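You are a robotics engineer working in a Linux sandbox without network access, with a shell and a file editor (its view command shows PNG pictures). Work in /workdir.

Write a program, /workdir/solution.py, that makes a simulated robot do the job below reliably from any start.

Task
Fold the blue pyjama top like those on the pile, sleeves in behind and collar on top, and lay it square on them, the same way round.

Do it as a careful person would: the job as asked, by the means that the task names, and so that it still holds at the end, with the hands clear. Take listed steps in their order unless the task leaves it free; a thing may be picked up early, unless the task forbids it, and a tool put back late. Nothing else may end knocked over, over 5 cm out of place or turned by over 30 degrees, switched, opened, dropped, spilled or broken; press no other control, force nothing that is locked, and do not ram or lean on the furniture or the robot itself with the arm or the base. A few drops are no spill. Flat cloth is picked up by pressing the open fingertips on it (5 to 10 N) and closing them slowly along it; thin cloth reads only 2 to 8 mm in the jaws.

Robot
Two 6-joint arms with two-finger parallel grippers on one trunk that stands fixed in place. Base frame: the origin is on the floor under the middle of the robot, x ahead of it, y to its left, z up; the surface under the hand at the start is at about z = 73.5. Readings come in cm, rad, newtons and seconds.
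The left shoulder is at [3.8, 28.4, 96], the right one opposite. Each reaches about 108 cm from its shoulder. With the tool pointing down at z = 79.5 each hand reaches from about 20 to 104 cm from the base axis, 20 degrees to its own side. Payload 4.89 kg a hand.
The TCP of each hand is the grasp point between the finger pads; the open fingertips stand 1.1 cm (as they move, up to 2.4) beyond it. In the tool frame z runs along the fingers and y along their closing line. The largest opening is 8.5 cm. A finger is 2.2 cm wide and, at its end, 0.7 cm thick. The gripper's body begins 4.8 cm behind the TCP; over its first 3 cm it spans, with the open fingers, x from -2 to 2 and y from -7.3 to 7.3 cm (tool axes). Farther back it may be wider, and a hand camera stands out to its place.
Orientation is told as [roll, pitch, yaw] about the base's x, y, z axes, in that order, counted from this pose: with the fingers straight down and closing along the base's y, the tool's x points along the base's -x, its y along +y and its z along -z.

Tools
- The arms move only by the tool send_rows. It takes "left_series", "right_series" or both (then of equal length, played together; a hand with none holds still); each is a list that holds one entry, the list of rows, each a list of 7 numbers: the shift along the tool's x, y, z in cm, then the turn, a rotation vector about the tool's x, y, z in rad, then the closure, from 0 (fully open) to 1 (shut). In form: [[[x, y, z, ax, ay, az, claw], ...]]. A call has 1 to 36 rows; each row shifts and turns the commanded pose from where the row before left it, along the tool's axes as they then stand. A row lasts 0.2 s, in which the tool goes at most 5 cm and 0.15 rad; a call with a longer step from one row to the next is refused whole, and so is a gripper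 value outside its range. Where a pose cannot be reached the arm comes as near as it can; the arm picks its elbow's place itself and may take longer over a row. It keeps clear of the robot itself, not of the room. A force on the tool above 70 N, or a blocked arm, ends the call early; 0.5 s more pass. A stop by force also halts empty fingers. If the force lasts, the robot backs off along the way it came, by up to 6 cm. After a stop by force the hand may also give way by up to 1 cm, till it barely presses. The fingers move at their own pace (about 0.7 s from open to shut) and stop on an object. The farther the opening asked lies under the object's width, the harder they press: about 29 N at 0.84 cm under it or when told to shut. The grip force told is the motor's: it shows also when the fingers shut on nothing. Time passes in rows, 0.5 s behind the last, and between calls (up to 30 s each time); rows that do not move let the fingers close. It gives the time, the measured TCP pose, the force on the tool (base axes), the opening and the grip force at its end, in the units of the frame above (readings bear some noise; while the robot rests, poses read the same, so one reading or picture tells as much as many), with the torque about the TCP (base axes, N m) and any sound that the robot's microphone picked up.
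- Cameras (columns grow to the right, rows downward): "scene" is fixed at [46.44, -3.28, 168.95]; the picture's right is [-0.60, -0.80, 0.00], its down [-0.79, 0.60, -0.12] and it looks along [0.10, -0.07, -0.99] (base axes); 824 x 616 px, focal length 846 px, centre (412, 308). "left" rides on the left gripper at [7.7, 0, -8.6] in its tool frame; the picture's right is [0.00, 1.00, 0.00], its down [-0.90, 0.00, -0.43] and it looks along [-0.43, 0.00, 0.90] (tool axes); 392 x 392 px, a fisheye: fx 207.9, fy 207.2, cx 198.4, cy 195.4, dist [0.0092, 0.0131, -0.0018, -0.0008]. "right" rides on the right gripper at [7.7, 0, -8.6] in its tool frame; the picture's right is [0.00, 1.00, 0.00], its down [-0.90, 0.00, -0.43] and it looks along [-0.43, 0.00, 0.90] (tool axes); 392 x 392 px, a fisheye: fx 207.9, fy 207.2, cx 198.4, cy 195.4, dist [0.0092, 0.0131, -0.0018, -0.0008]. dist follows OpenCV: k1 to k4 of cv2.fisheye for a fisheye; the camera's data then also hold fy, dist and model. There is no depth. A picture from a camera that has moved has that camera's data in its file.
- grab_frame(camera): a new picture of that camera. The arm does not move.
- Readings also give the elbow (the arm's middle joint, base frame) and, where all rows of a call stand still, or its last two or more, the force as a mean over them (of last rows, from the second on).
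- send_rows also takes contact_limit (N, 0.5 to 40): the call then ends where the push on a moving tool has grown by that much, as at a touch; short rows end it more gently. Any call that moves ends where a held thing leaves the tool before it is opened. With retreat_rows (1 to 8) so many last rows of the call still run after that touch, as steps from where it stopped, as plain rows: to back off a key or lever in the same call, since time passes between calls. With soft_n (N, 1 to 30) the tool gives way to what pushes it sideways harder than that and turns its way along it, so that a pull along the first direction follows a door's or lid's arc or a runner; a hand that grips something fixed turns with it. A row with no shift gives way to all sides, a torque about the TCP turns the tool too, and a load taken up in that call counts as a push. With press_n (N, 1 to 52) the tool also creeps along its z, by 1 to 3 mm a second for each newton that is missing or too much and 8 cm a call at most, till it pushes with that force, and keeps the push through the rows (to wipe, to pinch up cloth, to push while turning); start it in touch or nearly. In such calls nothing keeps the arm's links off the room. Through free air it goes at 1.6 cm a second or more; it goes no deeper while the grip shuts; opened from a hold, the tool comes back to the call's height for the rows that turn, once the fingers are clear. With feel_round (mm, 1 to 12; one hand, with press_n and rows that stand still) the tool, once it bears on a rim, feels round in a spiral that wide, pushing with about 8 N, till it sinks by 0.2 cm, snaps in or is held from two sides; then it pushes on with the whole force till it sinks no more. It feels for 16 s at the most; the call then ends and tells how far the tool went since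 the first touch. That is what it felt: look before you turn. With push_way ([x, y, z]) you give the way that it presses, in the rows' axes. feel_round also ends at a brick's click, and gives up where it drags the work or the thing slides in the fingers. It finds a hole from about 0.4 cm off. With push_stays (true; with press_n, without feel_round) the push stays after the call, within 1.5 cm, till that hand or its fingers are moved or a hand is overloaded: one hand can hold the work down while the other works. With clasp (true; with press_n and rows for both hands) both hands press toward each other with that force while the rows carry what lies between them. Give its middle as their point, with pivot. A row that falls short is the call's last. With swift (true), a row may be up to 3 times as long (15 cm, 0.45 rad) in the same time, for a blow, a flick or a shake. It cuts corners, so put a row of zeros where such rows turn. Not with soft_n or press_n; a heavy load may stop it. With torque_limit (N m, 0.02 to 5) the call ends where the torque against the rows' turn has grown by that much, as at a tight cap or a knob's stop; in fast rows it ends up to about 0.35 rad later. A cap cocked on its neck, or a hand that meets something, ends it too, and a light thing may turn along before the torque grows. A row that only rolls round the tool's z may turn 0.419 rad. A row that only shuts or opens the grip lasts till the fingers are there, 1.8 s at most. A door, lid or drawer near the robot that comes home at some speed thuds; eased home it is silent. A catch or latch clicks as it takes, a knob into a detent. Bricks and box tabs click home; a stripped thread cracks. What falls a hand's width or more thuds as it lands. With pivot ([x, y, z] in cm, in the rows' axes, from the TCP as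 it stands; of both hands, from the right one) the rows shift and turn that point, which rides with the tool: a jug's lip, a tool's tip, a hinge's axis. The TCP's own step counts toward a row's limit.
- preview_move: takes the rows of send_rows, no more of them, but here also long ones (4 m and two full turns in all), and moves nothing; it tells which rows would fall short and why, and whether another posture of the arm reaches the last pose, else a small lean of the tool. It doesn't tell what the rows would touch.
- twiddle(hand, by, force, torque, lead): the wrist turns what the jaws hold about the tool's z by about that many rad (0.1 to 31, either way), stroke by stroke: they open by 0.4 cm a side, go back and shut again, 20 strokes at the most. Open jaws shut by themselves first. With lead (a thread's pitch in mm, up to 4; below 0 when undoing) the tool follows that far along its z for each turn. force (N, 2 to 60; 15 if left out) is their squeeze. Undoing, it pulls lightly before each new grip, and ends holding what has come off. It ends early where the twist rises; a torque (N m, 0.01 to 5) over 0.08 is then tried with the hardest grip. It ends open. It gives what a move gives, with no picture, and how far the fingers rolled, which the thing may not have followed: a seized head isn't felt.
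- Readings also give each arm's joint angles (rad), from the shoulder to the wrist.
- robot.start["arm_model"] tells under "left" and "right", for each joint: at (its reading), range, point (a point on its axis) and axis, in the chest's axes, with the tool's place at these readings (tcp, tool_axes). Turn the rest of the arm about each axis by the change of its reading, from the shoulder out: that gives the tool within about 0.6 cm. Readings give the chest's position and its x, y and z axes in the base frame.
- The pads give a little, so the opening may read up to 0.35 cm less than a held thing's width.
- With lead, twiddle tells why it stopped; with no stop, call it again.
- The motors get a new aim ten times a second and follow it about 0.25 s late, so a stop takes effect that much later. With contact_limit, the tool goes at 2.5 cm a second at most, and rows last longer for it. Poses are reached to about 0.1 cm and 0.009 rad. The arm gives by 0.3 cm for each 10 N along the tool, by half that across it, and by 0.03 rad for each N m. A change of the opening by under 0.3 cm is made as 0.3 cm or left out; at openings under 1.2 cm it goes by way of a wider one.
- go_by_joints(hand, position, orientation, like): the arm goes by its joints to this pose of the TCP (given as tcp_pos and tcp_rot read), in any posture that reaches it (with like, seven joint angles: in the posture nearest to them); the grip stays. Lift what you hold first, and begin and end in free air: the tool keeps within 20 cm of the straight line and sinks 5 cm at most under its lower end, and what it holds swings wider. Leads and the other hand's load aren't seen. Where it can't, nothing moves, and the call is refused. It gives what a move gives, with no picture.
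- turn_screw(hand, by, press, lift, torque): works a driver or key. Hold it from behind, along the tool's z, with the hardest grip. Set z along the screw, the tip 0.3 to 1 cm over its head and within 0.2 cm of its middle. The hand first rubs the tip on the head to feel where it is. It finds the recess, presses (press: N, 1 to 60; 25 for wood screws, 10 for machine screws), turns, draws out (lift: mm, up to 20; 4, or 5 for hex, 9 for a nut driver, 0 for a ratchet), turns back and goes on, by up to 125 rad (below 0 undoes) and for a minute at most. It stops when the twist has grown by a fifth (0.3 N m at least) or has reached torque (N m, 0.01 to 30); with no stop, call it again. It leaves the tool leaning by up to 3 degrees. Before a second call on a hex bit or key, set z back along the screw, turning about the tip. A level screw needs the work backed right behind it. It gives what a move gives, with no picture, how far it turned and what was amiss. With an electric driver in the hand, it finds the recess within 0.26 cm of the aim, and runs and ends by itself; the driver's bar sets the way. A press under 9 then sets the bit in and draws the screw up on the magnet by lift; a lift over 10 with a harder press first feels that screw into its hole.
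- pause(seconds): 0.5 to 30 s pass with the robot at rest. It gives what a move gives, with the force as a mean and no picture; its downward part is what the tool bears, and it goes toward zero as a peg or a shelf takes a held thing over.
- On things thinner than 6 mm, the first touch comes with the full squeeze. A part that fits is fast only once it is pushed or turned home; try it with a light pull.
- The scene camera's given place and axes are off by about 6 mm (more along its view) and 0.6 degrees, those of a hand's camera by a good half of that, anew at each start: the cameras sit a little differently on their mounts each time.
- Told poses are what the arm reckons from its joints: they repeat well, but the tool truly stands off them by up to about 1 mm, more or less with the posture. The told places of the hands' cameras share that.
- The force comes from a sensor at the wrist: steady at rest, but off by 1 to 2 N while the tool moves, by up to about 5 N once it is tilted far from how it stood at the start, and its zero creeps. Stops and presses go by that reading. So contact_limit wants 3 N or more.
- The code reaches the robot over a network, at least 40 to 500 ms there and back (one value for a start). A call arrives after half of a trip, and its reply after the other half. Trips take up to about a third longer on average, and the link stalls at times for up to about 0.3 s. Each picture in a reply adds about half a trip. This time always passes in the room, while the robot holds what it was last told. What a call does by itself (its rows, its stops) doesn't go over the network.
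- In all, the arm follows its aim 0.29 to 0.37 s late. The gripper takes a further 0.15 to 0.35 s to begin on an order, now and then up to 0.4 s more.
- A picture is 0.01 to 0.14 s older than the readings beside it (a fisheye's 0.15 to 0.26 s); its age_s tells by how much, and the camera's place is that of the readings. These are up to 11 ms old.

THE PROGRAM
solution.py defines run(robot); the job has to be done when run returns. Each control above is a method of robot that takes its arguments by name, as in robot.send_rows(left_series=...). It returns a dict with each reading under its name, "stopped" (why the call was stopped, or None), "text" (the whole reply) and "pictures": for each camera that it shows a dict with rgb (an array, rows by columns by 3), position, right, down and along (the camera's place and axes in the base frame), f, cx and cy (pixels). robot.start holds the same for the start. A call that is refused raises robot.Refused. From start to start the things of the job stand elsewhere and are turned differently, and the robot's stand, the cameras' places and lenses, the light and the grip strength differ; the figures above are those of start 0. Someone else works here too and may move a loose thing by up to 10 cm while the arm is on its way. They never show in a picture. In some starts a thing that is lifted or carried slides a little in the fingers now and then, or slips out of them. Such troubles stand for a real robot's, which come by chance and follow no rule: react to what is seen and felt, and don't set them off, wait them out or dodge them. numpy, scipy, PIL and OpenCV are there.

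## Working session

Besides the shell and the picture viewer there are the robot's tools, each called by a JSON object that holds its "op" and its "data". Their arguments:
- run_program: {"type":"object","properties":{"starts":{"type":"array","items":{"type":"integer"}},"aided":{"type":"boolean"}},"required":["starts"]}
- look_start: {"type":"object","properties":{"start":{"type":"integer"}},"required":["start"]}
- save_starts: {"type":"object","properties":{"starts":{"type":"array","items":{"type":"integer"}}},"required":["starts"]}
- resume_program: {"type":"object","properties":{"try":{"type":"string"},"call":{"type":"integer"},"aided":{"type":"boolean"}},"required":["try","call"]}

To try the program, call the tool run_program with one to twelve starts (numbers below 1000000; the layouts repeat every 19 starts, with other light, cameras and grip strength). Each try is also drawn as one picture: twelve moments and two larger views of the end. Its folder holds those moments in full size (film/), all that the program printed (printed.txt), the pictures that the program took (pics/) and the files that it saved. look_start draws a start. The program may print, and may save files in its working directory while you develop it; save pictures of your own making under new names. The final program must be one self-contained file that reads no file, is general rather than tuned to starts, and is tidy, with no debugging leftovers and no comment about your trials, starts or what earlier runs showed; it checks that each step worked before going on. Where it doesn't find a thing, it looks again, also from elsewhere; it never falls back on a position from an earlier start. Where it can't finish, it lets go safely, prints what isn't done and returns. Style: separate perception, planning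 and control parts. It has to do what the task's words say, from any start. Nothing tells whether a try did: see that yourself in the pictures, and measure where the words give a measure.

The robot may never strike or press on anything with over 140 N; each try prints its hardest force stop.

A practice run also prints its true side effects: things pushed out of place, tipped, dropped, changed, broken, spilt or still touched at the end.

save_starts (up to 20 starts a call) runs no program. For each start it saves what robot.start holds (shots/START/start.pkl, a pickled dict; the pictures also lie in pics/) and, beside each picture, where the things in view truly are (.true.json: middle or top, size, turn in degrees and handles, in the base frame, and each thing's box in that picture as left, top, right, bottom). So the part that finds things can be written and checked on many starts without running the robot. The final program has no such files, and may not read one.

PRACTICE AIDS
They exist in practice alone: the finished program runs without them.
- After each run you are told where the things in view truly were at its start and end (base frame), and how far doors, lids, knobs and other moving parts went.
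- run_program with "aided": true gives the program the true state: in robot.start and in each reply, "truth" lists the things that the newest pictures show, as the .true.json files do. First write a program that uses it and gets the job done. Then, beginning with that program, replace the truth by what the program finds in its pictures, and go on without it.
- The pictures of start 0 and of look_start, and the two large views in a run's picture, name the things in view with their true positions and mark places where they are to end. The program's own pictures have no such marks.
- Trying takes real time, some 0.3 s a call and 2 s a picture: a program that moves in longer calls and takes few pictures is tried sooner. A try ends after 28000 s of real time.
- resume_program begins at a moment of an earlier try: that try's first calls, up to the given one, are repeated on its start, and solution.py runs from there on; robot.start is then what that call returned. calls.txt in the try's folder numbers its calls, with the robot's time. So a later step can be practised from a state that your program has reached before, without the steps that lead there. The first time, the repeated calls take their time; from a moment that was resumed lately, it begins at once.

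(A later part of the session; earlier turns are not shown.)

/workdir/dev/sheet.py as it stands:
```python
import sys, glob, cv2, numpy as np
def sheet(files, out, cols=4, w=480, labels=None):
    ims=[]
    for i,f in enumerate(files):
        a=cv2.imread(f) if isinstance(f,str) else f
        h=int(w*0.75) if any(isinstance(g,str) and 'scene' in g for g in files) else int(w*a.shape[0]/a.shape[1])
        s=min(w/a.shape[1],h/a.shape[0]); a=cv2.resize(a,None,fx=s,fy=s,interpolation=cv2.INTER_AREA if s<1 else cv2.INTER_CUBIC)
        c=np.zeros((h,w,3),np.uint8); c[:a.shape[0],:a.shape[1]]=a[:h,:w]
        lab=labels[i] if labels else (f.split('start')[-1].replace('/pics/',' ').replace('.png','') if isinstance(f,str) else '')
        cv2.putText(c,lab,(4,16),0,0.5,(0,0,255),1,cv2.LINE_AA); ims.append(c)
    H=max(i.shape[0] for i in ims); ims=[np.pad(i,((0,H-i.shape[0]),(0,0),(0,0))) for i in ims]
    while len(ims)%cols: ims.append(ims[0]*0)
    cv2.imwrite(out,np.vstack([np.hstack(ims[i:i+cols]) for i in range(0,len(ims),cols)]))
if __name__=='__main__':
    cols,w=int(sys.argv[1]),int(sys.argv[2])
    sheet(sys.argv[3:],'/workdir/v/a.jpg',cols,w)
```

```bash
cd /workdir/dev; cat e8.py; cat fake.py; cat ld.py; cat rows.py; cat s1.py; cat p5.py
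```

```text
NEAR = {0: 39, 1: 29, 2: 29, 3: 29, 4: 24, 5: 34, 6: 19, 7: 29, 9: 24, 10: 19, 11: 34, 12: 39, 13: 29, 14: 19, 16: 29, 17: 39}
LEFT = {0: 34, 1: 24, 2: 34, 3: 24, 5: 29, 6: 34, 7: 14, 9: 29, 10: 34, 11: 29, 12: 34, 13: 34, 14: 34, 16: 24}
PILE = {13: (50.5, -65.3, -4), 2: (49.4, -60.1, 23), 6: (39.9, -67, 2), 14: (41.6, -55.1, 21), 9: (56.1, -63.2, -18), 11: (63.2, -69.3, 1), 5: (53.1, -62, 3), 3: (50.8, -61, 2), 1: (45.9, -68.9, -9), 16: (53.2, -64.1, -14)}
X, Y = np.array([1.0, 0]), np.array([0, 1.0])
Z0 = np.zeros(2)
G = TABLE_Z + TIP


def arc(p, q, z0, z1, lean, k=0.8, n=4, hmin=2.5, spread=Z0):
    r = distance(p, q) / 2
    return [((p + q) / 2 + (p - q) / 2 * np.cos(t) + spread * min(1, 2 * t / np.pi), z0 + (z1 - z0) * t / np.pi + max(k * r, hmin) * np.sin(t), 0.0, unit(q - p) * lean * t / np.pi)
            for t in np.linspace(0, np.pi, n + 1)[1:]]


class Exp:
    def __init__(s, robot):
        s.robot = robot
        s.room = Room(robot.start)
        s.A = Arms(robot, s.room)
        s.near, s.left = NEAR[START % 19], LEFT[START % 19]
        s.pile = PILE[START % 19]
        s.room.boxes.append(((s.near + 43, s.left - 36, 0), (s.near + 68, s.left, 78)))
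        s.idle = {h: s.A.parked(h) for h in HANDS}

    def look(s, c, tag, h=40, z=TABLE_Z + 0.3):
        s.A.travel(dict(right=pose((c[0] + 3, c[1]), TABLE_Z + h, gap=JAW), left=s.idle["left"]), settle=2)
        r = s.robot.grab_frame(camera="right")
        v = TopView(Camera(r["pictures"]["right"]), z)
        sh = min((Shape(b) for b in blobs(v.cloth, 100)), key=lambda b: distance(b.centre, c))
        t = truth(r)
        print("VIEW", tag, "area %.0f" % sh.area, [{k: x[k] for k in ("own_corners", "neck", "top_z", "lies_open", "corners")} for x in t])
        s.v, s.c, s.tag = v, c, tag
        SAVE(tag, v, c)
        return sh

    def do(s, strokes, hands=HANDS, stretch=False, marks=(), opening=1.8, peek=()):
        SAVE(s.tag, s.v, s.c, [k.spot for k in strokes] + list(marks)) if hasattr(s, "v") else None
        t0 = time.process_time()
        f = s.room.assign(strokes, s.idle, hands)
        if f is None:
            raise Trouble("no plan")
        print("PLAN cost %.2f cpu %.1f" % (f[0], time.process_time() - t0))
        plan = f[1]
        s.A.pinch(plan, s.idle)
        paths = {h: p[1:] for h, (_, p) in plan.items()}
        if stretch:
            s.A.carry({h: p[:stretch] for h, p in paths.items()}, step=4.8)
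            d = unit((s.A.aim["left"] - s.A.aim["right"])[:2]); more = 0
            while True:
                pull = (s.A.force("right") - s.A.force("left"))[:2] @ d / 2
                if pull > 2.2 or more > 11:
                    break
                e = 2.6 if pull < 1 else 1.3
                more += e
                s.A.carry({h: [changed(s.A.aim[h], xy=s.A.aim[h][:2] + sg * d * e / 2)] for h, sg in zip(HANDS, (1, -1))})
            print("STRETCH", more, pull)
            paths = {h: [changed(q, xy=q[:2] + sg * d * more / 2) for q in paths[h][stretch:]] for h, sg in zip(HANDS, (1, -1))}
        done = 0
        for k in peek:
            k = k % (len(paths["right"]) + 1)
            s.A.carry({h: p[done:k] for h, p in paths.items()}, step=3.0); done = k
            cv2.imwrite("k_%d.png" % k, s.A.picture("left").rgb[..., ::-1])
        if done < len(next(iter(paths.values()))):
            s.A.carry({h: p[done:] for h, p in paths.items()})
        s.A.release(paths, opening)


def lay(spots, closings, width, drop, end, way, turn_to=Y, opening=3.2, leans=(Z0, Z0), sweeps=(0, 0), travel=None, zend=G + 0.8, endlean=0.5, drag=0):
    a, b = spots
    m0, d0 = (a + b) / 2, unit(a - b)
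    turn = wrap(heading(turn_to) - heading(d0))
    travel = travel or drop
    start = end - way * travel
    out = []
    for k, sg in enumerate((1, -1)):
        o = sg * turn_to * width / 2
        half = sg * direction(heading(d0) + turn / 2) * (distance(a, b) + width) / 4
        t = turn if width < 33 else wrap(2 * (heading(X) - heading(closings[k]))) / 2
        w = [(spots[k] + closings[k] * sweeps[k], G + 8, 0, leans[k]),
             ((m0 + start) / 2 + half, G + drop * 0.7, t / 2, Z0),
             (start - way * 2 + o, G + drop + 3, t, Z0),
             (start + way * 3 + o, G + drop - 3, t, Z0),
             (end - way * travel * 0.5 + o, G + drop * 0.42, t, way * endlean * 0.6),
             (end - way * 5 + o, zend + 2.0, t, way * endlean),
             (end + o, zend, t, way * endlean)]
        out.append(Stroke(spots[k], closings[k], w, opening, leans[k], sweeps[k]))
    return out


def run(robot):
    E = Exp(robot)
    near, y0 = E.near, max(E.left - 51, -24.0)
    V = VARIANTS[START]
    print("VARIANT", V)
    t = truth(robot.start)[0]
    cl, cr = np.array(t["own_corners"][2][:2]), np.array(t["own_corners"][3][:2])
    F = Frame(cl, direction(heading(cl - cr) - 0.64))
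    pl, pr = F.at(-1.6, 0.9), cr + 2.0 * F.up - 1.0 * F.across
    E.do(lay((pl, pr), (F.up, direction(heading(F.up) + 1.0 + np.pi / 2)), 35, 33, np.array([near + 8, y0]), -X, opening=3.6, leans=(F.across * 0.3, Z0), endlean=0), stretch=3)
    c = np.array([near + 22, y0])
    sh = E.look(c, "1")
    fr, w = body_frame(sh, -X, (3, 15))
    cs = [sh.farthest(unit(-fr.up - sg * fr.across)) for sg in (1, -1)]
    d = unit(cs[0] - cs[1]); u = perp(d)
    spots = [cs[0] - d * 1.7 + u * 0.9, cs[1] + d * 1.7 + u * 0.9]
    print("HEM", cs, w)
    E.do(lay(spots, (u, u), 26.5, 40, np.array([near + 39.5, y0]), X, travel=min(41, near + 39.5 - 24), endlean=0.3))
    sh = E.look(c, "2")
    fr, w = body_frame(sh, -X)
    spots = [sh.edge(fr.at(25, sg * 12.5), fr.up) - fr.up * 1.2 for sg in (-1, 1)]
    E.do(lay(spots, (-fr.up, -fr.up), 25.5, 37, np.array([near + 38.5, y0]), X, travel=min(40, near + 38.5 - 24)))
    fr = None
    for sg, tag in ((-1, "3"), (1, "4")):
        sh = E.look(c, tag)
        if fr is None:
            fr, w = body_frame(sh, X)
            L = fr.of(sh.points)[:, 0].max()
            print("BODY", fr.origin, fr.up, w, L)
        out = sg * fr.across
        loc = fr.of(sh.outline)
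        e1 = sh.edge(fr.at(3.0), out)
        up_part = sh.outline[loc[:, 0] > L - 18]
        tip = up_part[np.argmax(up_part @ unit(out + 0.3 * fr.up))]
        e2 = sh.edge(fr.at(fr.of(tip)[0] + V["cuff_t"]), out)
        strokes = []
        for k, e in enumerate((e1, e2)):
            p = e - out * 0.9
            inner = p - out * 1.6
            tt, ss = fr.of(inner)
            if k == 1 and V["template"]:
                tt, ss = L - 10.5, sg * V["template"]
            q = fr.at(tt, sg * (2 * 9.5 + 0.2) - ss)
            strokes.append(Stroke(p, -out, arc(inner, q, G + 0.3, G + 0.9, 0.6), sweep=1.6, lean=out * 0.08))
        E.do(strokes)
    sh = E.look(c, "5")
    fr, w = body_frame(sh, X, (3, 34))
    L = fr.of(sh.points)[:, 0].max()
    print("STRIP", fr.origin, fr.up, w, L)
    strokes = []
    way = -fr.up if V["half"] == "collar" else fr.up
    for sg in (1, -1):
        e = sh.edge(fr.at(L / 2, sg * (w / 2 - 1.8)), -way)
        p = e + way * 1.0
        inner = p + way * 1.6
        tt, ss = fr.of(inner)
        q = fr.at((L - 4.0 - tt) if V["half"] == "hem" else (L - 3.5 - tt), ss)
        strokes.append(Stroke(p, way, arc(inner, q, G + 0.5, G + 1.8, 0.7, k=V["k"], n=6, spread=sg * fr.across * 0.4), sweep=1.6, depth=0.2, lean=-way * 0.1))
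    E.do(strokes)
    c = fr.at(L / 2 + (-11 if V["half"] == "collar" else 11))
    up = -fr.up
    if V["half"] == "hem":
        sh = E.look(c, "6", h=30, z=TABLE_Z + 1.2)
        loc = fr.of(sh.points); mid = loc[(loc[:, 0] > L - 14) & (loc[:, 0] < L - 5), 1]
        spots = [sh.edge(fr.at(L - 10, s_), fr.up) - fr.up * 1.5 for s_ in (mid.max() - 2.0, mid.min() + 2.0)]
        up = direction(np.pi - V["turn"])
        c = np.array([near + 19, y0])
        st = lay(spots, (-fr.up, -fr.up), distance(*spots) + 0.6, 18, c + up * 7.5, up, turn_to=-perp(up), opening=4.2, sweeps=(2.1, 2.1), leans=(fr.up * 0.1, fr.up * 0.1), travel=20, zend=G + 1.5, endlean=0.7)
        E.do(st, opening=2.2)
    E.idle["left"] = pose((44, 12), 94, -1.3, (-0.2, 0.8), JAW)
    sh = E.look(c, "7", h=30, z=TABLE_Z + 1.5)
    P = Frame(E.pile[:2], direction(np.radians(E.pile[2])))
    H = G + 4.2
    K = Frame(sh.centre, up)
    for _ in range(3):
        loc = K.of(sh.outline); t0 = np.percentile(loc[:, 0], 5); e = loc[(loc[:, 0] < t0 + 2.5) & (np.abs(loc[:, 1]) < 7)]
        sl, off = np.polyfit(e[:, 1], e[:, 0], 1)
        K = Frame(K.origin, K.up - sl * K.across)
    loc = K.of(sh.points); low = loc[loc[:, 0] < off + 10]
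    K = Frame(K.at(off, np.percentile(low[:, 1], [1, 99]).mean()), K.up); w = np.ptp(np.percentile(low[:, 1], [1, 99]))
    print("PACKET", K.origin, K.up, w, K.of(sh.points).max(0))
    g = np.array([V["inset"], -(w / 2 - V["side"])]) if V["grip"] == "corner" else np.array([V["inset"], 0.0])
    pull = unit(g - (10.3, 0)); arm = distance(g, (10.3, 0)); arm += 70 / arm
    T = Frame(P.at(-11.3), P.up)
    closing = unit(K.up + V["diag"] * K.across)
    h0, h1 = K.at(*pull) - K.origin, T.at(*pull) - T.origin
    S, F_ = K.at(*g) - h0 * arm, T.at(*g) - h1 * arm
    F1 = F_ - h1 * 6
    k = distance(S, F1) * (0.42 + 0.08 * abs(wrap(heading(h1) - heading(h0) + 2) - 2))
    u = np.linspace(0, 1, 11)[1:, None]
    B = (1 - u) ** 3 * S + 3 * u * (1 - u) ** 2 * (S + h0 * k) + 3 * u * u * (1 - u) * (F1 - h1 * k) + u ** 3 * F1
    D = 3 * (1 - u) ** 2 * h0 * k + 6 * u * (1 - u) * (F1 - h1 * k - S - h0 * k) + 3 * u * u * h1 * k
    B, D = np.vstack([B, F_]), np.vstack([D, h1])
    hd = np.unwrap([heading(h0)] + [heading(d) for d in D])
    w_ = []
    for b, h in zip(B, hd[1:]):
        xy = b + direction(h) * arm
        gap = np.linalg.norm(np.maximum(np.abs(P.of(xy)) - (11.5, 9.5), 0))
        w_.append((xy, np.interp(gap, [V["rise"], V["rise"] + 8], [H + V["over"], G + 1.5]), h - hd[0], direction(h) * V["lean"]))
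    w_[-1] = w_[-1][:1] + (H + 1.2,) + w_[-1][2:]
    print("PATH", np.array([[*a[0], a[1], a[2]] for a in w_]))
    first = next(i for i, a in enumerate(w_) if a[1] > H + V["over"] - 0.01) + 1
    E.do([Stroke(K.at(*g), closing, w_, opening=4.5, depth=0.3, sweep=0)], hands=("right",), opening=2.4, peek=sorted({min(first, 8), min(first + 1, 9), min(first + 2, 10)}))
    E.look(P.origin, "8", h=30, z=TABLE_Z + 5.8)
    cv2.imwrite("k_end.png", E.A.picture("left").rgb[..., ::-1])
    SAVE("8", E.v, P.origin, [P.at(np.array([-1, -1, 1, 1]) * 11.45, np.array([-1, 1, 1, -1]) * 9.45)])


def var(**k):
    return {**dict(cuff_t=0.3, template=20.0, k=0.8, half="hem", turn=0.5, grip="corner", inset=1.6, side=2.0, diag=0.0, rise=6, over=2.5, lean=0.6), **k}


VARIANTS = {13: var(), 32: var(diag=1.0, template=0), 51: var(half="collar"), 70: var(half="collar", diag=1.0, k=0.6, template=0), 2: var(diag=1.0, over=3.5), 21: var(half="collar", k=0.5, over=1.5),
            3: var(grip="mid", over=2.5, lean=0.9), 22: var(diag=1, template=21, lean=0.2), 5: var(turn=0, cuff_t=1.5), 24: var(half="collar", template=21, side=3.5), 9: var(side=3.5, template=0), 16: var(half="collar", diag=1, cuff_t=1.5)}
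"""Kinematic stand-in for the robot: checks rows and replays a drawn top view."""
import pickle, numpy as np
from scipy.spatial.transform import Rotation
class Fake:
    class Refused(Exception): pass
    def __init__(s, start):
        s.start=pickle.load(open(f'/workdir/shots/{start}/start.pkl','rb')); s.r=dict(s.start); s.t=0
        s.P={h:np.array(s.r[h+'_tcp_pos']) for h in('left','right')}
        s.R={h:Rotation.from_euler('xyz',s.r[h+'_tcp_rot']).as_matrix()@np.diag([-1.,1,-1]) for h in s.P}
    def send_rows(s, **k):
        for h in s.P:
            for row in k.get(h+'_series',[[]])[0]:
                assert np.linalg.norm(row[:3])<=5 and np.linalg.norm(row[3:6])<=0.15 and 0<=row[6]<=1,row
                s.P[h]=s.P[h]+s.R[h]@row[:3]; s.R[h]=s.R[h]@Rotation.from_rotvec(row[3:6]).as_matrix(); s.r[h+'_finger_gap']=round(max(0.4,8.5*(1-row[6])),2)
            s.r[h+'_tcp_pos']=list(s.P[h]); s.r[h+'_tcp_rot']=list(Rotation.from_matrix(s.R[h]@np.diag([-1.,1,-1])).as_euler('xyz'))
        n=max(len(k.get(h+'_series',[[]])[0]) for h in s.P); assert 0<n<=36
        s.t+=0.2*n+0.7; s.r['time']=s.t
        return dict(s.r)
    def grab_frame(s, camera): return dict(s.r)
import json,glob,cv2,numpy as np
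def load(f):
    d=json.load(open(f[:-4]+'.json')); d['rgb']=cv2.imread(f)[...,::-1].copy(); return d
def survey(s):
    d=glob.glob(f'/workdir/runs/01[23]_start{s}')[0]
    fs=[f for f in sorted(glob.glob(d+'/pics/*.png')) if not f.split('/')[-1].startswith('000')]
    return dict(zip(['L','R','S','H','P0','P1','P2','H2'],map(load,fs)))
# rows.py RUN "starts" "tags" W [crop]
import sys,cv2,numpy as np,os
from sheet import sheet
run,starts,tags,w=sys.argv[1],sys.argv[2].split(),sys.argv[3].split(),int(sys.argv[4])
crop=int(sys.argv[5]) if len(sys.argv)>5 else 0
cols=int(sys.argv[6]) if len(sys.argv)>6 else len(tags)
ims,labs=[],[]
for s in starts:
    for t in tags:
        t,_,c=t.partition(':'); c=int(c) if c else crop
        f=f'/workdir/runs/{run}_start{s}/'+(t if t[0]=='k' else 'o_'+t)+'.png'
        a=cv2.imread(f) if os.path.exists(f) else np.zeros((640,640,3),np.uint8)
        if c: a=a[c:-c,c:-c]
        a=np.clip((a/255.0)**0.8*275,0,255).astype(np.uint8)
        ims.append(a); labs.append(f'{s}/{t}')
sheet(ims,'/workdir/v/'+(sys.argv[7] if len(sys.argv)>7 else 'a')+'.jpg',cols,w,labs)

def run(robot):
    room = Room(robot.start); A = Arms(robot, room)
    out = {}
    def shot(tag, cam):
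        r = robot.grab_frame(camera=cam); out[tag] = dict(r["pictures"][cam], truth=r.get("truth")); return Camera(r["pictures"][cam])
    A.travel(dict(left=pose((50, 5), 122, gap=JAW), right=pose((50, -58), 122, gap=JAW)), settle=2)
    l, r = shot("L", "left"), shot("R", "right"); shot("S", "scene")
    ps = [Shape(b) for b in blobs(TopView(r, 77).cloth, 150)]
    pile = min(ps, key=lambda s: s.centre[1]).centre
    heap = max([Shape(b) for b in blobs(TopView(l, 76).cloth, 100)], key=lambda s: s.centre[1] if s.centre[1] < 25 else -200).centre
    print(pile, heap)
    A.travel(dict(left=pose(heap + (5, 0), 112, gap=JAW), right=pose(pile + (3, 0), 106, gap=JAW)), settle=2)
    shot("H", "left"); shot("P0", "right")
    for k, yaw in enumerate((1.3, -1.9)):
        A.travel(dict(left=A.parked("left"), right=pose(pile - 2 * direction(yaw), 104, yaw, gap=JAW)), settle=2)
        shot("P%d" % (k + 1), "right")
    A.travel(dict(left=A.parked("left"), right=pose(heap + (5, 0), 112, gap=JAW)), settle=2)
    shot("H2", "right")
    pickle.dump(out, open("survey.pkl", "wb"))
exec(open('a_geom.py').read()); exec(open('b_see.py').read())
from ld import *
import time
np.set_printoptions(precision=1,suppress=True,linewidth=200)
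LAY={0:(39,34),1:(29,24),2:(29,34),3:(29,24),4:(24,19),5:(34,29),6:(19,34),7:(29,14),8:(34,19),9:(24,29),10:(19,34),11:(34,29),12:(39,34),13:(29,34),14:(19,34),15:(39,14),16:(29,24),17:(39,34),18:(39,4)}
for s in range(19):
    sv=survey(s); t0=time.time()
    T=Table([Camera(sv[k]) for k in 'LR']); n,l=LAY[s]
    F=Frame((n+54.7,l-20),direction(np.radians(4)))
    out=f'{s} near {T.near-n:.1f} far {T.far-n:.1f} left {T.left-l:.1f} right {T.right:.0f} '+str([(F.of(b).min(0),F.of(b).max(0)) for b in T.things]).replace('array','')
    if 'H2' in sv:
        t=json.load(open(f'/workdir/shots/{s}/pics/000_scene.true.json'))['things']; t=[x for x in t if x['name']=='blue pyjama top'][0]
        cl, cr = np.array(t["own_corners"][2][:2]), np.array(t["own_corners"][3][:2])
        G = Frame(cl, direction(heading(cl - cr) - 0.64))
        pl, pr = G.at(-1.6, 0.9), cr + 2.0 * G.up - 1.0 * G.across
        for k in('H','H2'):
            sh=min(TopView(Camera(sv[k]),73.8).shapes(),key=lambda b:distance(b.centre,t['centre'][:2]))
            a,b=sorted(outermost_corners(sh)[0],key=lambda g:distance(g[0],pl))
            out+=f' | {G.of(a[0])-G.of(pl)} {np.degrees(wrap(2*(heading(a[1])-heading(G.up)))/2):.0f} {G.of(b[0])-G.of(pr)} {np.degrees(wrap(2*(heading(b[1])-heading(G.up)-2.57))/2):.0f}'
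    print(out,'%.1fs'%(time.time()-t0))
```

```bash
cd /workdir/dev; python3 rows.py 011 "70" "1 2 3 4 5 7 8:120 k_end" 400 0 4 a; ls /workdir/runs | tail -40 | tr '\n' ' '; cat /workdir/runs/011_start70/log.txt | cut -c1-260 | grep -v "^  mv" | head -60
```

```text
010_start2 010_start21 010_start22 010_start3 010_start32 010_start5 010_start51 010_start70 010_start9 011_start13 011_start16 011_start2 011_start21 011_start22 011_start24 011_start3 011_start32 011_start5 011_start51 011_start70 011_start9 012_start0 012_start1 012_start2 012_start3 012_start4 012_start5 012_start6 012_start7 012_start8 012_start9 013_start10 013_start11 013_start12 013_start13 013_start14 013_start15 013_start16 013_start17 013_start18 VARIANT {'cuff_t': 0.3, 'template': 0, 'k': 0.6, 'half': 'collar', 'turn': 0.5, 'grip': 'corner', 'inset': 1.6, 'side': 2.0, 'diag': 1.0, 'rise': 6, 'over': 2.5, 'lean': 0.6}
PLAN cost 0.07 cpu 1.5
STRETCH 6.5 3.697899940512526
VIEW 1 area 1009 [{'own_corners': [[64.9, -29.3, 73.7], [63.1, 1.7, 74.4], [37.4, 3.1, 74.8], [35.9, -37.6, 73.6]], 'neck': [36.2, -15.2, 73.7], 'top_z': 77.4, 'lies_open': 0.72, 'corners': [[34.9, -39.0, 74.1], [64.9, -29.3, 73.7], [63.1, 1.7, 74.4], [34.7, 4
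HEM [array([63. ,  1.4]), array([ 64.8, -28.6])] 31.62203901925895
PLAN cost 0.87 cpu 1.5
VIEW 2 area 1428 [{'own_corners': [[70.3, -32.6, 73.9], [70.8, -1.8, 73.7], [39.0, 5.5, 74.4], [36.2, -40.3, 74.1]], 'neck': [27.9, -15.8, 73.7], 'top_z': 76.0, 'lies_open': 0.98, 'corners': [[70.3, -32.6, 73.9], [70.2, -1.2, 74.3], [35.5, 4.1, 74.5], [36.2, -
PLAN cost 1.07 cpu 1.6
VIEW 3 area 1367 [{'own_corners': [[30.6, -32.6, 73.7], [30.9, -0.7, 74.3], [63.9, 6.2, 74.5], [58.4, -32.8, 75.6]], 'neck': [73.1, -16.6, 73.7], 'top_z': 76.4, 'lies_open': 0.93, 'corners': [[30.6, -32.6, 73.7], [68.2, -32.0, 75.9], [64.2, 6.6, 74.0], [30.9, 
BODY [ 31.38 -16.62] [ 1.   -0.01] 31.61241546790876 42.886221648588815
PLAN cost 0.18 cpu 0.5
VIEW 4 area 1112 [{'own_corners': [[30.8, -21.3, 75.1], [30.8, -0.8, 74.3], [63.9, 6.2, 74.5], [59.7, -18.5, 74.6]], 'neck': [73.0, -16.6, 73.7], 'top_z': 76.8, 'lies_open': 0.77, 'corners': [[30.4, -26.5, 74.6], [71.7, -26.3, 74.2], [64.2, 6.6, 74.0], [30.8, 
PLAN cost 0.16 cpu 0.9
VIEW 5 area 822 [{'own_corners': [[30.7, -21.3, 75.2], [31.3, -12.0, 74.9], [63.0, -20.3, 75.5], [60.4, -20.2, 75.1]], 'neck': [72.8, -17.6, 73.7], 'top_z': 77.0, 'lies_open': 0.58, 'corners': [[71.5, -27.4, 74.1], [72.3, -8.7, 74.1], [30.5, -6.5, 74.4], [30.2
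STRIP [ 31.08 -16.16] [ 1.   -0.06] 19.647899525855586 42.844453001664434
PLAN cost 0.77 cpu 1.3
VIEW 7 area 392 [{'own_corners': [[30.3, -21.2, 74.6], [30.8, -11.7, 74.5], [39.0, -18.1, 74.0], [41.2, -18.5, 74.5]], 'neck': [29.4, -15.0, 74.0], 'top_z': 77.5, 'lies_open': 0.29, 'corners': [[30.1, -26.9, 74.1], [49.2, -26.8, 76.1], [48.5, -6.0, 74.2], [29.
PACKET [ 49.65 -16.21] [-1.   -0.03] 19.72178494830036 [20.67 10.56]
PATH [[ 57.86  -9.09  77.4   -0.35]
 [ 65.82 -14.82  77.4   -0.77]
 [ 70.57 -22.82  77.4   -1.16]
 [ 72.92 -31.11  77.4   -1.48]
 [ 73.61 -39.35  77.4   -1.76]
 [ 72.52 -47.57  77.78  -2.02]
 [ 69.19 -55.38  82.16  -2.28]
 [ 63.25 -62.02  82.6   -2.58]
 [ 54.92 -66.56  82.6   -2.91]
 [ 45.   -68.76  82.6   -3.24]
 [ 40.28 -72.47  81.3   -3.24]]
PLAN cost 0.41 cpu 0.1
VIEW 8 area 408 [{'own_corners': [[59.1, -60.1, 78.7], [57.8, -70.3, 78.6], [49.9, -63.4, 78.6], [47.5, -62.8, 78.3]], 'neck': [58.7, -67.8, 78.4], 'top_z': 81.1, 'lies_open': 0.31, 'corners': [[57.1, -76.8, 79.4], [59.7, -54.8, 77.8], [39.9, -54.6, 79.5], [38
```

View /workdir/v/a.jpg

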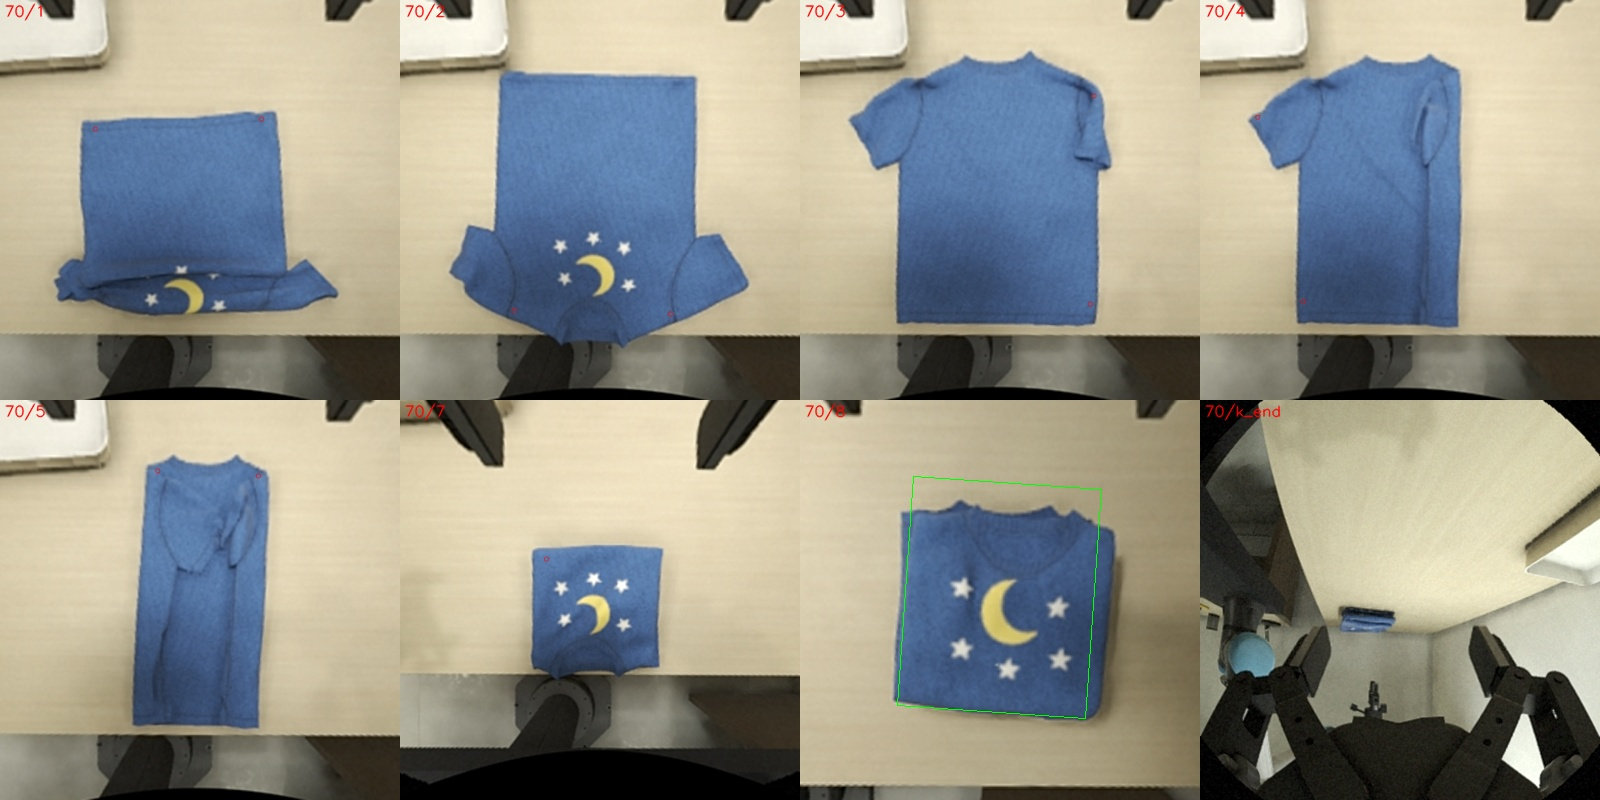

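View /workdir/start0/pics/000_scene.png

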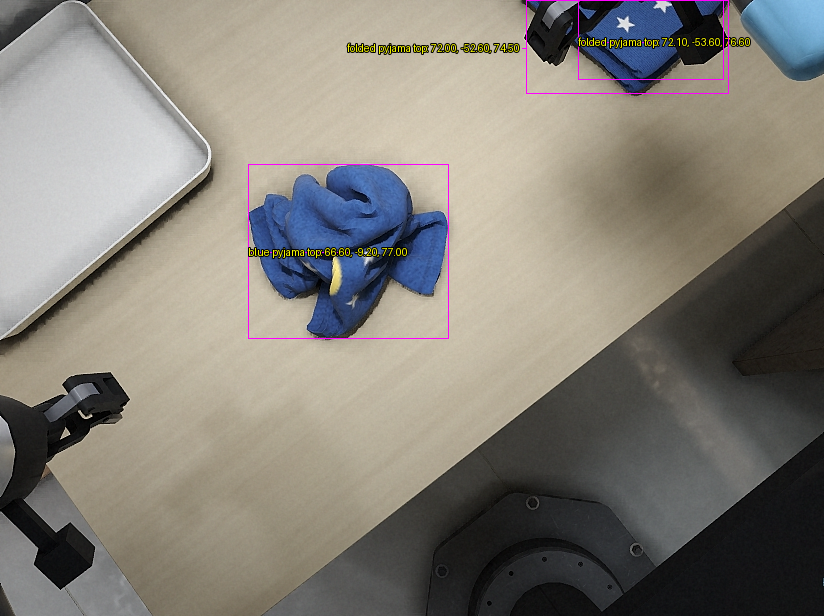

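```bash
cd /workdir; grep -l "robot's body" runs/*/log.txt runs/*/printed.txt 2>/dev/null | head; grep -h -B1 "robot's body" runs/*/log.txt | cut -c1-420 | head -12; grep -h "SHORT" runs/*/log.txt | cut -c1-500 | head -12; grep -h "left the tool\|slip" runs/*/log.txt runs/*/calls.txt | cut -c1-300 | head -5; cat runs/011_start70/log.txt | cut -c1-200 | sed -n 1,22p
```

```text
runs/010_start1/log.txt
runs/010_start5/log.txt
runs/010_start9/log.txt
PLAN cost 1.01 cpu 1.1
  mv t=98.2 w=841 n=16  | l [ 28.68 -14.55  76.67  -1.57  -0.15   0.3 ] g3.19 F[0.3, 0.0, -0.3] | r [ 28.42 -30.    78.05   1.57  -0.14   0.33] g3.17 F[1.1, -0.7, 0.2] SHORT ["right hand out of reach, approached as far as the arm can: row 16 (row 16: the arm would meet the robot's body; short by 1.4 cm and 0.035 rad)"]
--
  mv t=139.2 w=1205 n=1  | r [ 41.85 -62.54  81.46  -1.52  -0.75   0.  ] g2.99 F[0.1, 0.8, 2.8] 
  mv t=140.4 w=1213 n=2  | r [ 41.85 -62.54  81.46  -1.52  -0.75   0.  ] g2.99 F[0.1, 0.6, 3.1] SHORT ["right hand out of reach, approached as far as the arm can: row 1 (row 1: the arm would meet the robot's body; short by 2.0 cm and 0.0 rad)"]
--
  mv t=129.5 w=1109 n=1  | r [ 44.89 -60.07  81.29  -1.88  -0.75   0.  ] g2.96 F[1.6, 0.4, 1.2] 
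  mv t=130.4 w=1117 n=2  | r [ 44.15 -60.06  82.15  -1.88  -0.76   0.  ] g2.96 F[1.1, -0.6, 1.4] SHORT ["right hand out of reach, approached as far as the arm can: row 1 (row 1: the arm would meet the robot's body; short by 0.9 cm and 0.0 rad)"]
SHORT 57.2 []
SHORT 66.5 []
SHORT 16.8 []
SHORT 17.5 []
SHORT 16.1 []
SHORT 16.4 []
SHORT 0.8 []
SHORT 1.4 []
SHORT 1.9 []
SHORT 2.3 []
SHORT 2.9 []
SHORT 3.2 []
move 3 rows 26.5s pics=[] t=25.8 stopped in row 3 (right hand): the held thing left the tool; the commanded pose is now the measured one | l [53.55, 17.08, 125.04] gap 0.68 F [-0.2, 0.2, -0.2] | r [53.5, -27.11, 125.03] gap 0.0 F [0.3, 0.9, -0.5]
move 3 rows 21.9s pics=[] t=24.2 stopped in row 3 (left hand): the held thing left the tool; the commanded pose is now the measured one | l [62.23, 17.1, 124.94] gap 0.39 F [-0.6, -0.3, 0.4] | r [62.17, -27.12, 124.99] gap 0.39 F [-0.4, 0.2, 0.2]
move 3 rows 18.6s pics=[] t=21.3 stopped in row 3 (left hand): the held thing left the tool; the commanded pose is now the measured one | l [51.88, 17.06, 125.02] gap 0.4 F [-0.1, -0.3, 0.2] | r [51.94, -27.05, 124.94] gap 0.4 F [-0.2, 0.2, -0.4]
move 3 rows 21.2s pics=[] t=25.9 stopped in row 3 (left hand): the held thing left the tool; the commanded pose is now the measured one | l [54.92, 17.1, 125.12] gap 0.0 F [-0.8, 0.3, -0.5] | r [54.9, -27.11, 125.01] gap 0.35 F [-0.3, 0.7, -0.4]
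move 3 rows 16.7s pics=[] t=20.1 stopped in row 3 (left hand): the held thing left the tool; the commanded pose is now the measured one | l [48.91, 17.12, 125.03] gap 0.46 F [0.0, -0.2, 0.2] | r [48.92, -27.07, 125.05] gap 0.34 F [0.5, 1.0, -0.1]
VARIANT {'cuff_t': 0.3, 'template': 0, 'k': 0.6, 'half': 'collar', 'turn': 0.5, 'grip': 'corner', 'inset': 1.6, 'side': 2.0, 'diag': 1.0, 'rise': 6, 'over': 2.5, 'lean': 0.6}
PLAN cost 0.07 cpu 1.5
  mv t=5.5 w=13 n=15  | l [55.62  3.14 76.29 -1.57 -0.    0.3 ] g3.6 F[-0.9, -0.3, 0.4] | r [ 44.19 -10.66  76.12   1.    -0.     0.  ] g3.64 F[0.0, -0.1, 1.0] 
  mv t=7.0 w=32 n=3 {'press_n': 7.0} | l [55.63  3.17 76.19 -1.57 -0.    0.3 ] g3.6 F[-0.7, 0.8, 6.3] | r [ 44.21 -10.68  75.99   1.    -0.    -0.  ] g3.67 F[-1.2, -0.2, 8.0] 
  mv t=10.0 w=87 n=2 {'press_n': 7.0} | l [55.65  3.08 76.3  -1.57 -0.01  0.3 ] g0.4 F[-0.1, 0.4, 7.1] | r [ 44.29 -10.68  76.11   1.    -0.     0.  ] g0.4 F[-0.2, 1.0, 5.0] 
  mv t=13.7 w=158 n=13  | l [ 72.18   0.47 111.43  -1.57   0.01   0.  ] g0.4 F[-0.7, 0.1, -0.8] | r [ 72.02 -34.46 111.67   1.57   0.     0.  ] g0.4 F[0.0, 0.0, -0.3] 
  mv t=14.9 w=172 n=1  | l [ 72.24   1.8  111.36  -1.57   0.01   0.  ] g0.4 F[0.1, -0.5, -0.8] | r [ 72.01 -35.77 111.62   1.57   0.     0.  ] g0.4 F[0.3, 0.8, -0.2] 
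  mv t=16.1 w=184 n=1  | l [ 72.25   3.   111.35  -1.57   0.01   0.  ] g0.4 F[0.1, -2.0, -0.7] | r [ 72.01 -37.01 111.59   1.57   0.     0.  ] g0.4 F[0.1, 2.2, -0.2] 
  mv t=17.3 w=197 n=1  | l [ 72.29   3.67 111.45  -1.57   0.01   0.  ] g0.4 F[0.6, -3.8, -1.0] | r [ 71.99 -37.69 111.62   1.57   0.    -0.  ] g0.4 F[-0.3, 3.6, -0.3] 
STRETCH 6.5 3.697899940512526
  mv t=21.1 w=259 n=14  | l [36.99  4.03 76.83 -1.57  0.   -0.  ] g0.4 F[0.5, -3.7, 2.4] | r [ 37.04 -37.73  76.67   1.57   0.     0.  ] g0.4 F[0.5, 3.5, 0.7] 
  mv t=23.1 w=294 n=2  | l [36.34  4.11 76.7  -1.57 -0.   -0.01] g1.8 F[0.4, 0.0, 0.7] | r [ 36.42 -37.85  76.62   1.57   0.     0.  ] g1.8 F[0.7, -0.1, -0.1] 
  mv t=24.7 w=309 n=2  | l [34.94  4.07 80.28 -1.57  0.    0.01] g1.8 F[-0.1, 0.8, 0.0] | r [ 34.92 -37.75  80.27   1.57   0.25   0.  ] g1.8 F[0.9, 0.0, -0.5] 
  mv t=28.9 w=315 n=16  | l [ 37.99  39.87 113.59   0.     0.     0.  ] g8.51 F[0.4, -0.1, -0.6] | r [ 54.1  -16.95 113.4   -0.     0.     0.  ] g8.48 F[-0.3, -0.3, -0.4] 
VIEW 1 area 1009 [{'own_corners': [[64.9, -29.3, 73.7], [63.1, 1.7, 74.4], [37.4, 3.1, 74.8], [35.9, -37.6, 73.6]], 'neck': [36.2, -15.2, 73.7], 'top_z': 77.4, 'lies_open': 0.72, 'corners': [[34.9, -3
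HEM [array([63. ,  1.4]), array([ 64.8, -28.6])] 31.62203901925895
PLAN cost 0.87 cpu 1.5
  mv t=35.2 w=326 n=15  | l [62.29 -0.28 76.06 -1.51  0.    0.  ] g3.17 F[0.4, 0.1, 1.5] | r [ 63.78 -26.97  76.21  -1.51   0.    -0.  ] g3.24 F[0.0, -0.1, 0.5] 
  mv t=36.7 w=339 n=3 {'press_n': 7.0} | l [62.32 -0.27 76.01 -1.51  0.    0.  ] g3.2 F[-0.6, 1.2, 6.6] | r [ 63.82 -26.98  76.01  -1.51   0.    -0.  ] g3.24 F[-0.6, -0.4, 6.5] 
  mv t=38.8 w=355 n=2 {'press_n': 7.0} | l [62.32 -0.3  76.09 -1.51 -0.    0.  ] g0.29 F[-1.2, -1.0, 8.0] | r [ 63.86 -26.95  76.09  -1.51   0.    -0.  ] g0.29 F[-1.2, -0.6, 7.4] 
  mv t=46.3 w=439 n=33  | l [68.5  -4.28 76.54 -1.57  0.   -0.25] g0.29 F[0.6, 0.4, -0.2] | r [ 69.16 -30.24  76.64  -1.57   0.3   -0.  ] g0.23 F[0.8, 0.6, -0.4] 
  mv t=48.3 w=457 n=2  | l [69.04 -4.32 76.55 -1.57  0.   -0.25] g1.76 F[0.4, 0.4, -0.3] | r [ 69.74 -30.34  76.59  -1.57   0.3   -0.  ] g1.76 F[0.5, 0.4, -0.5] 
```

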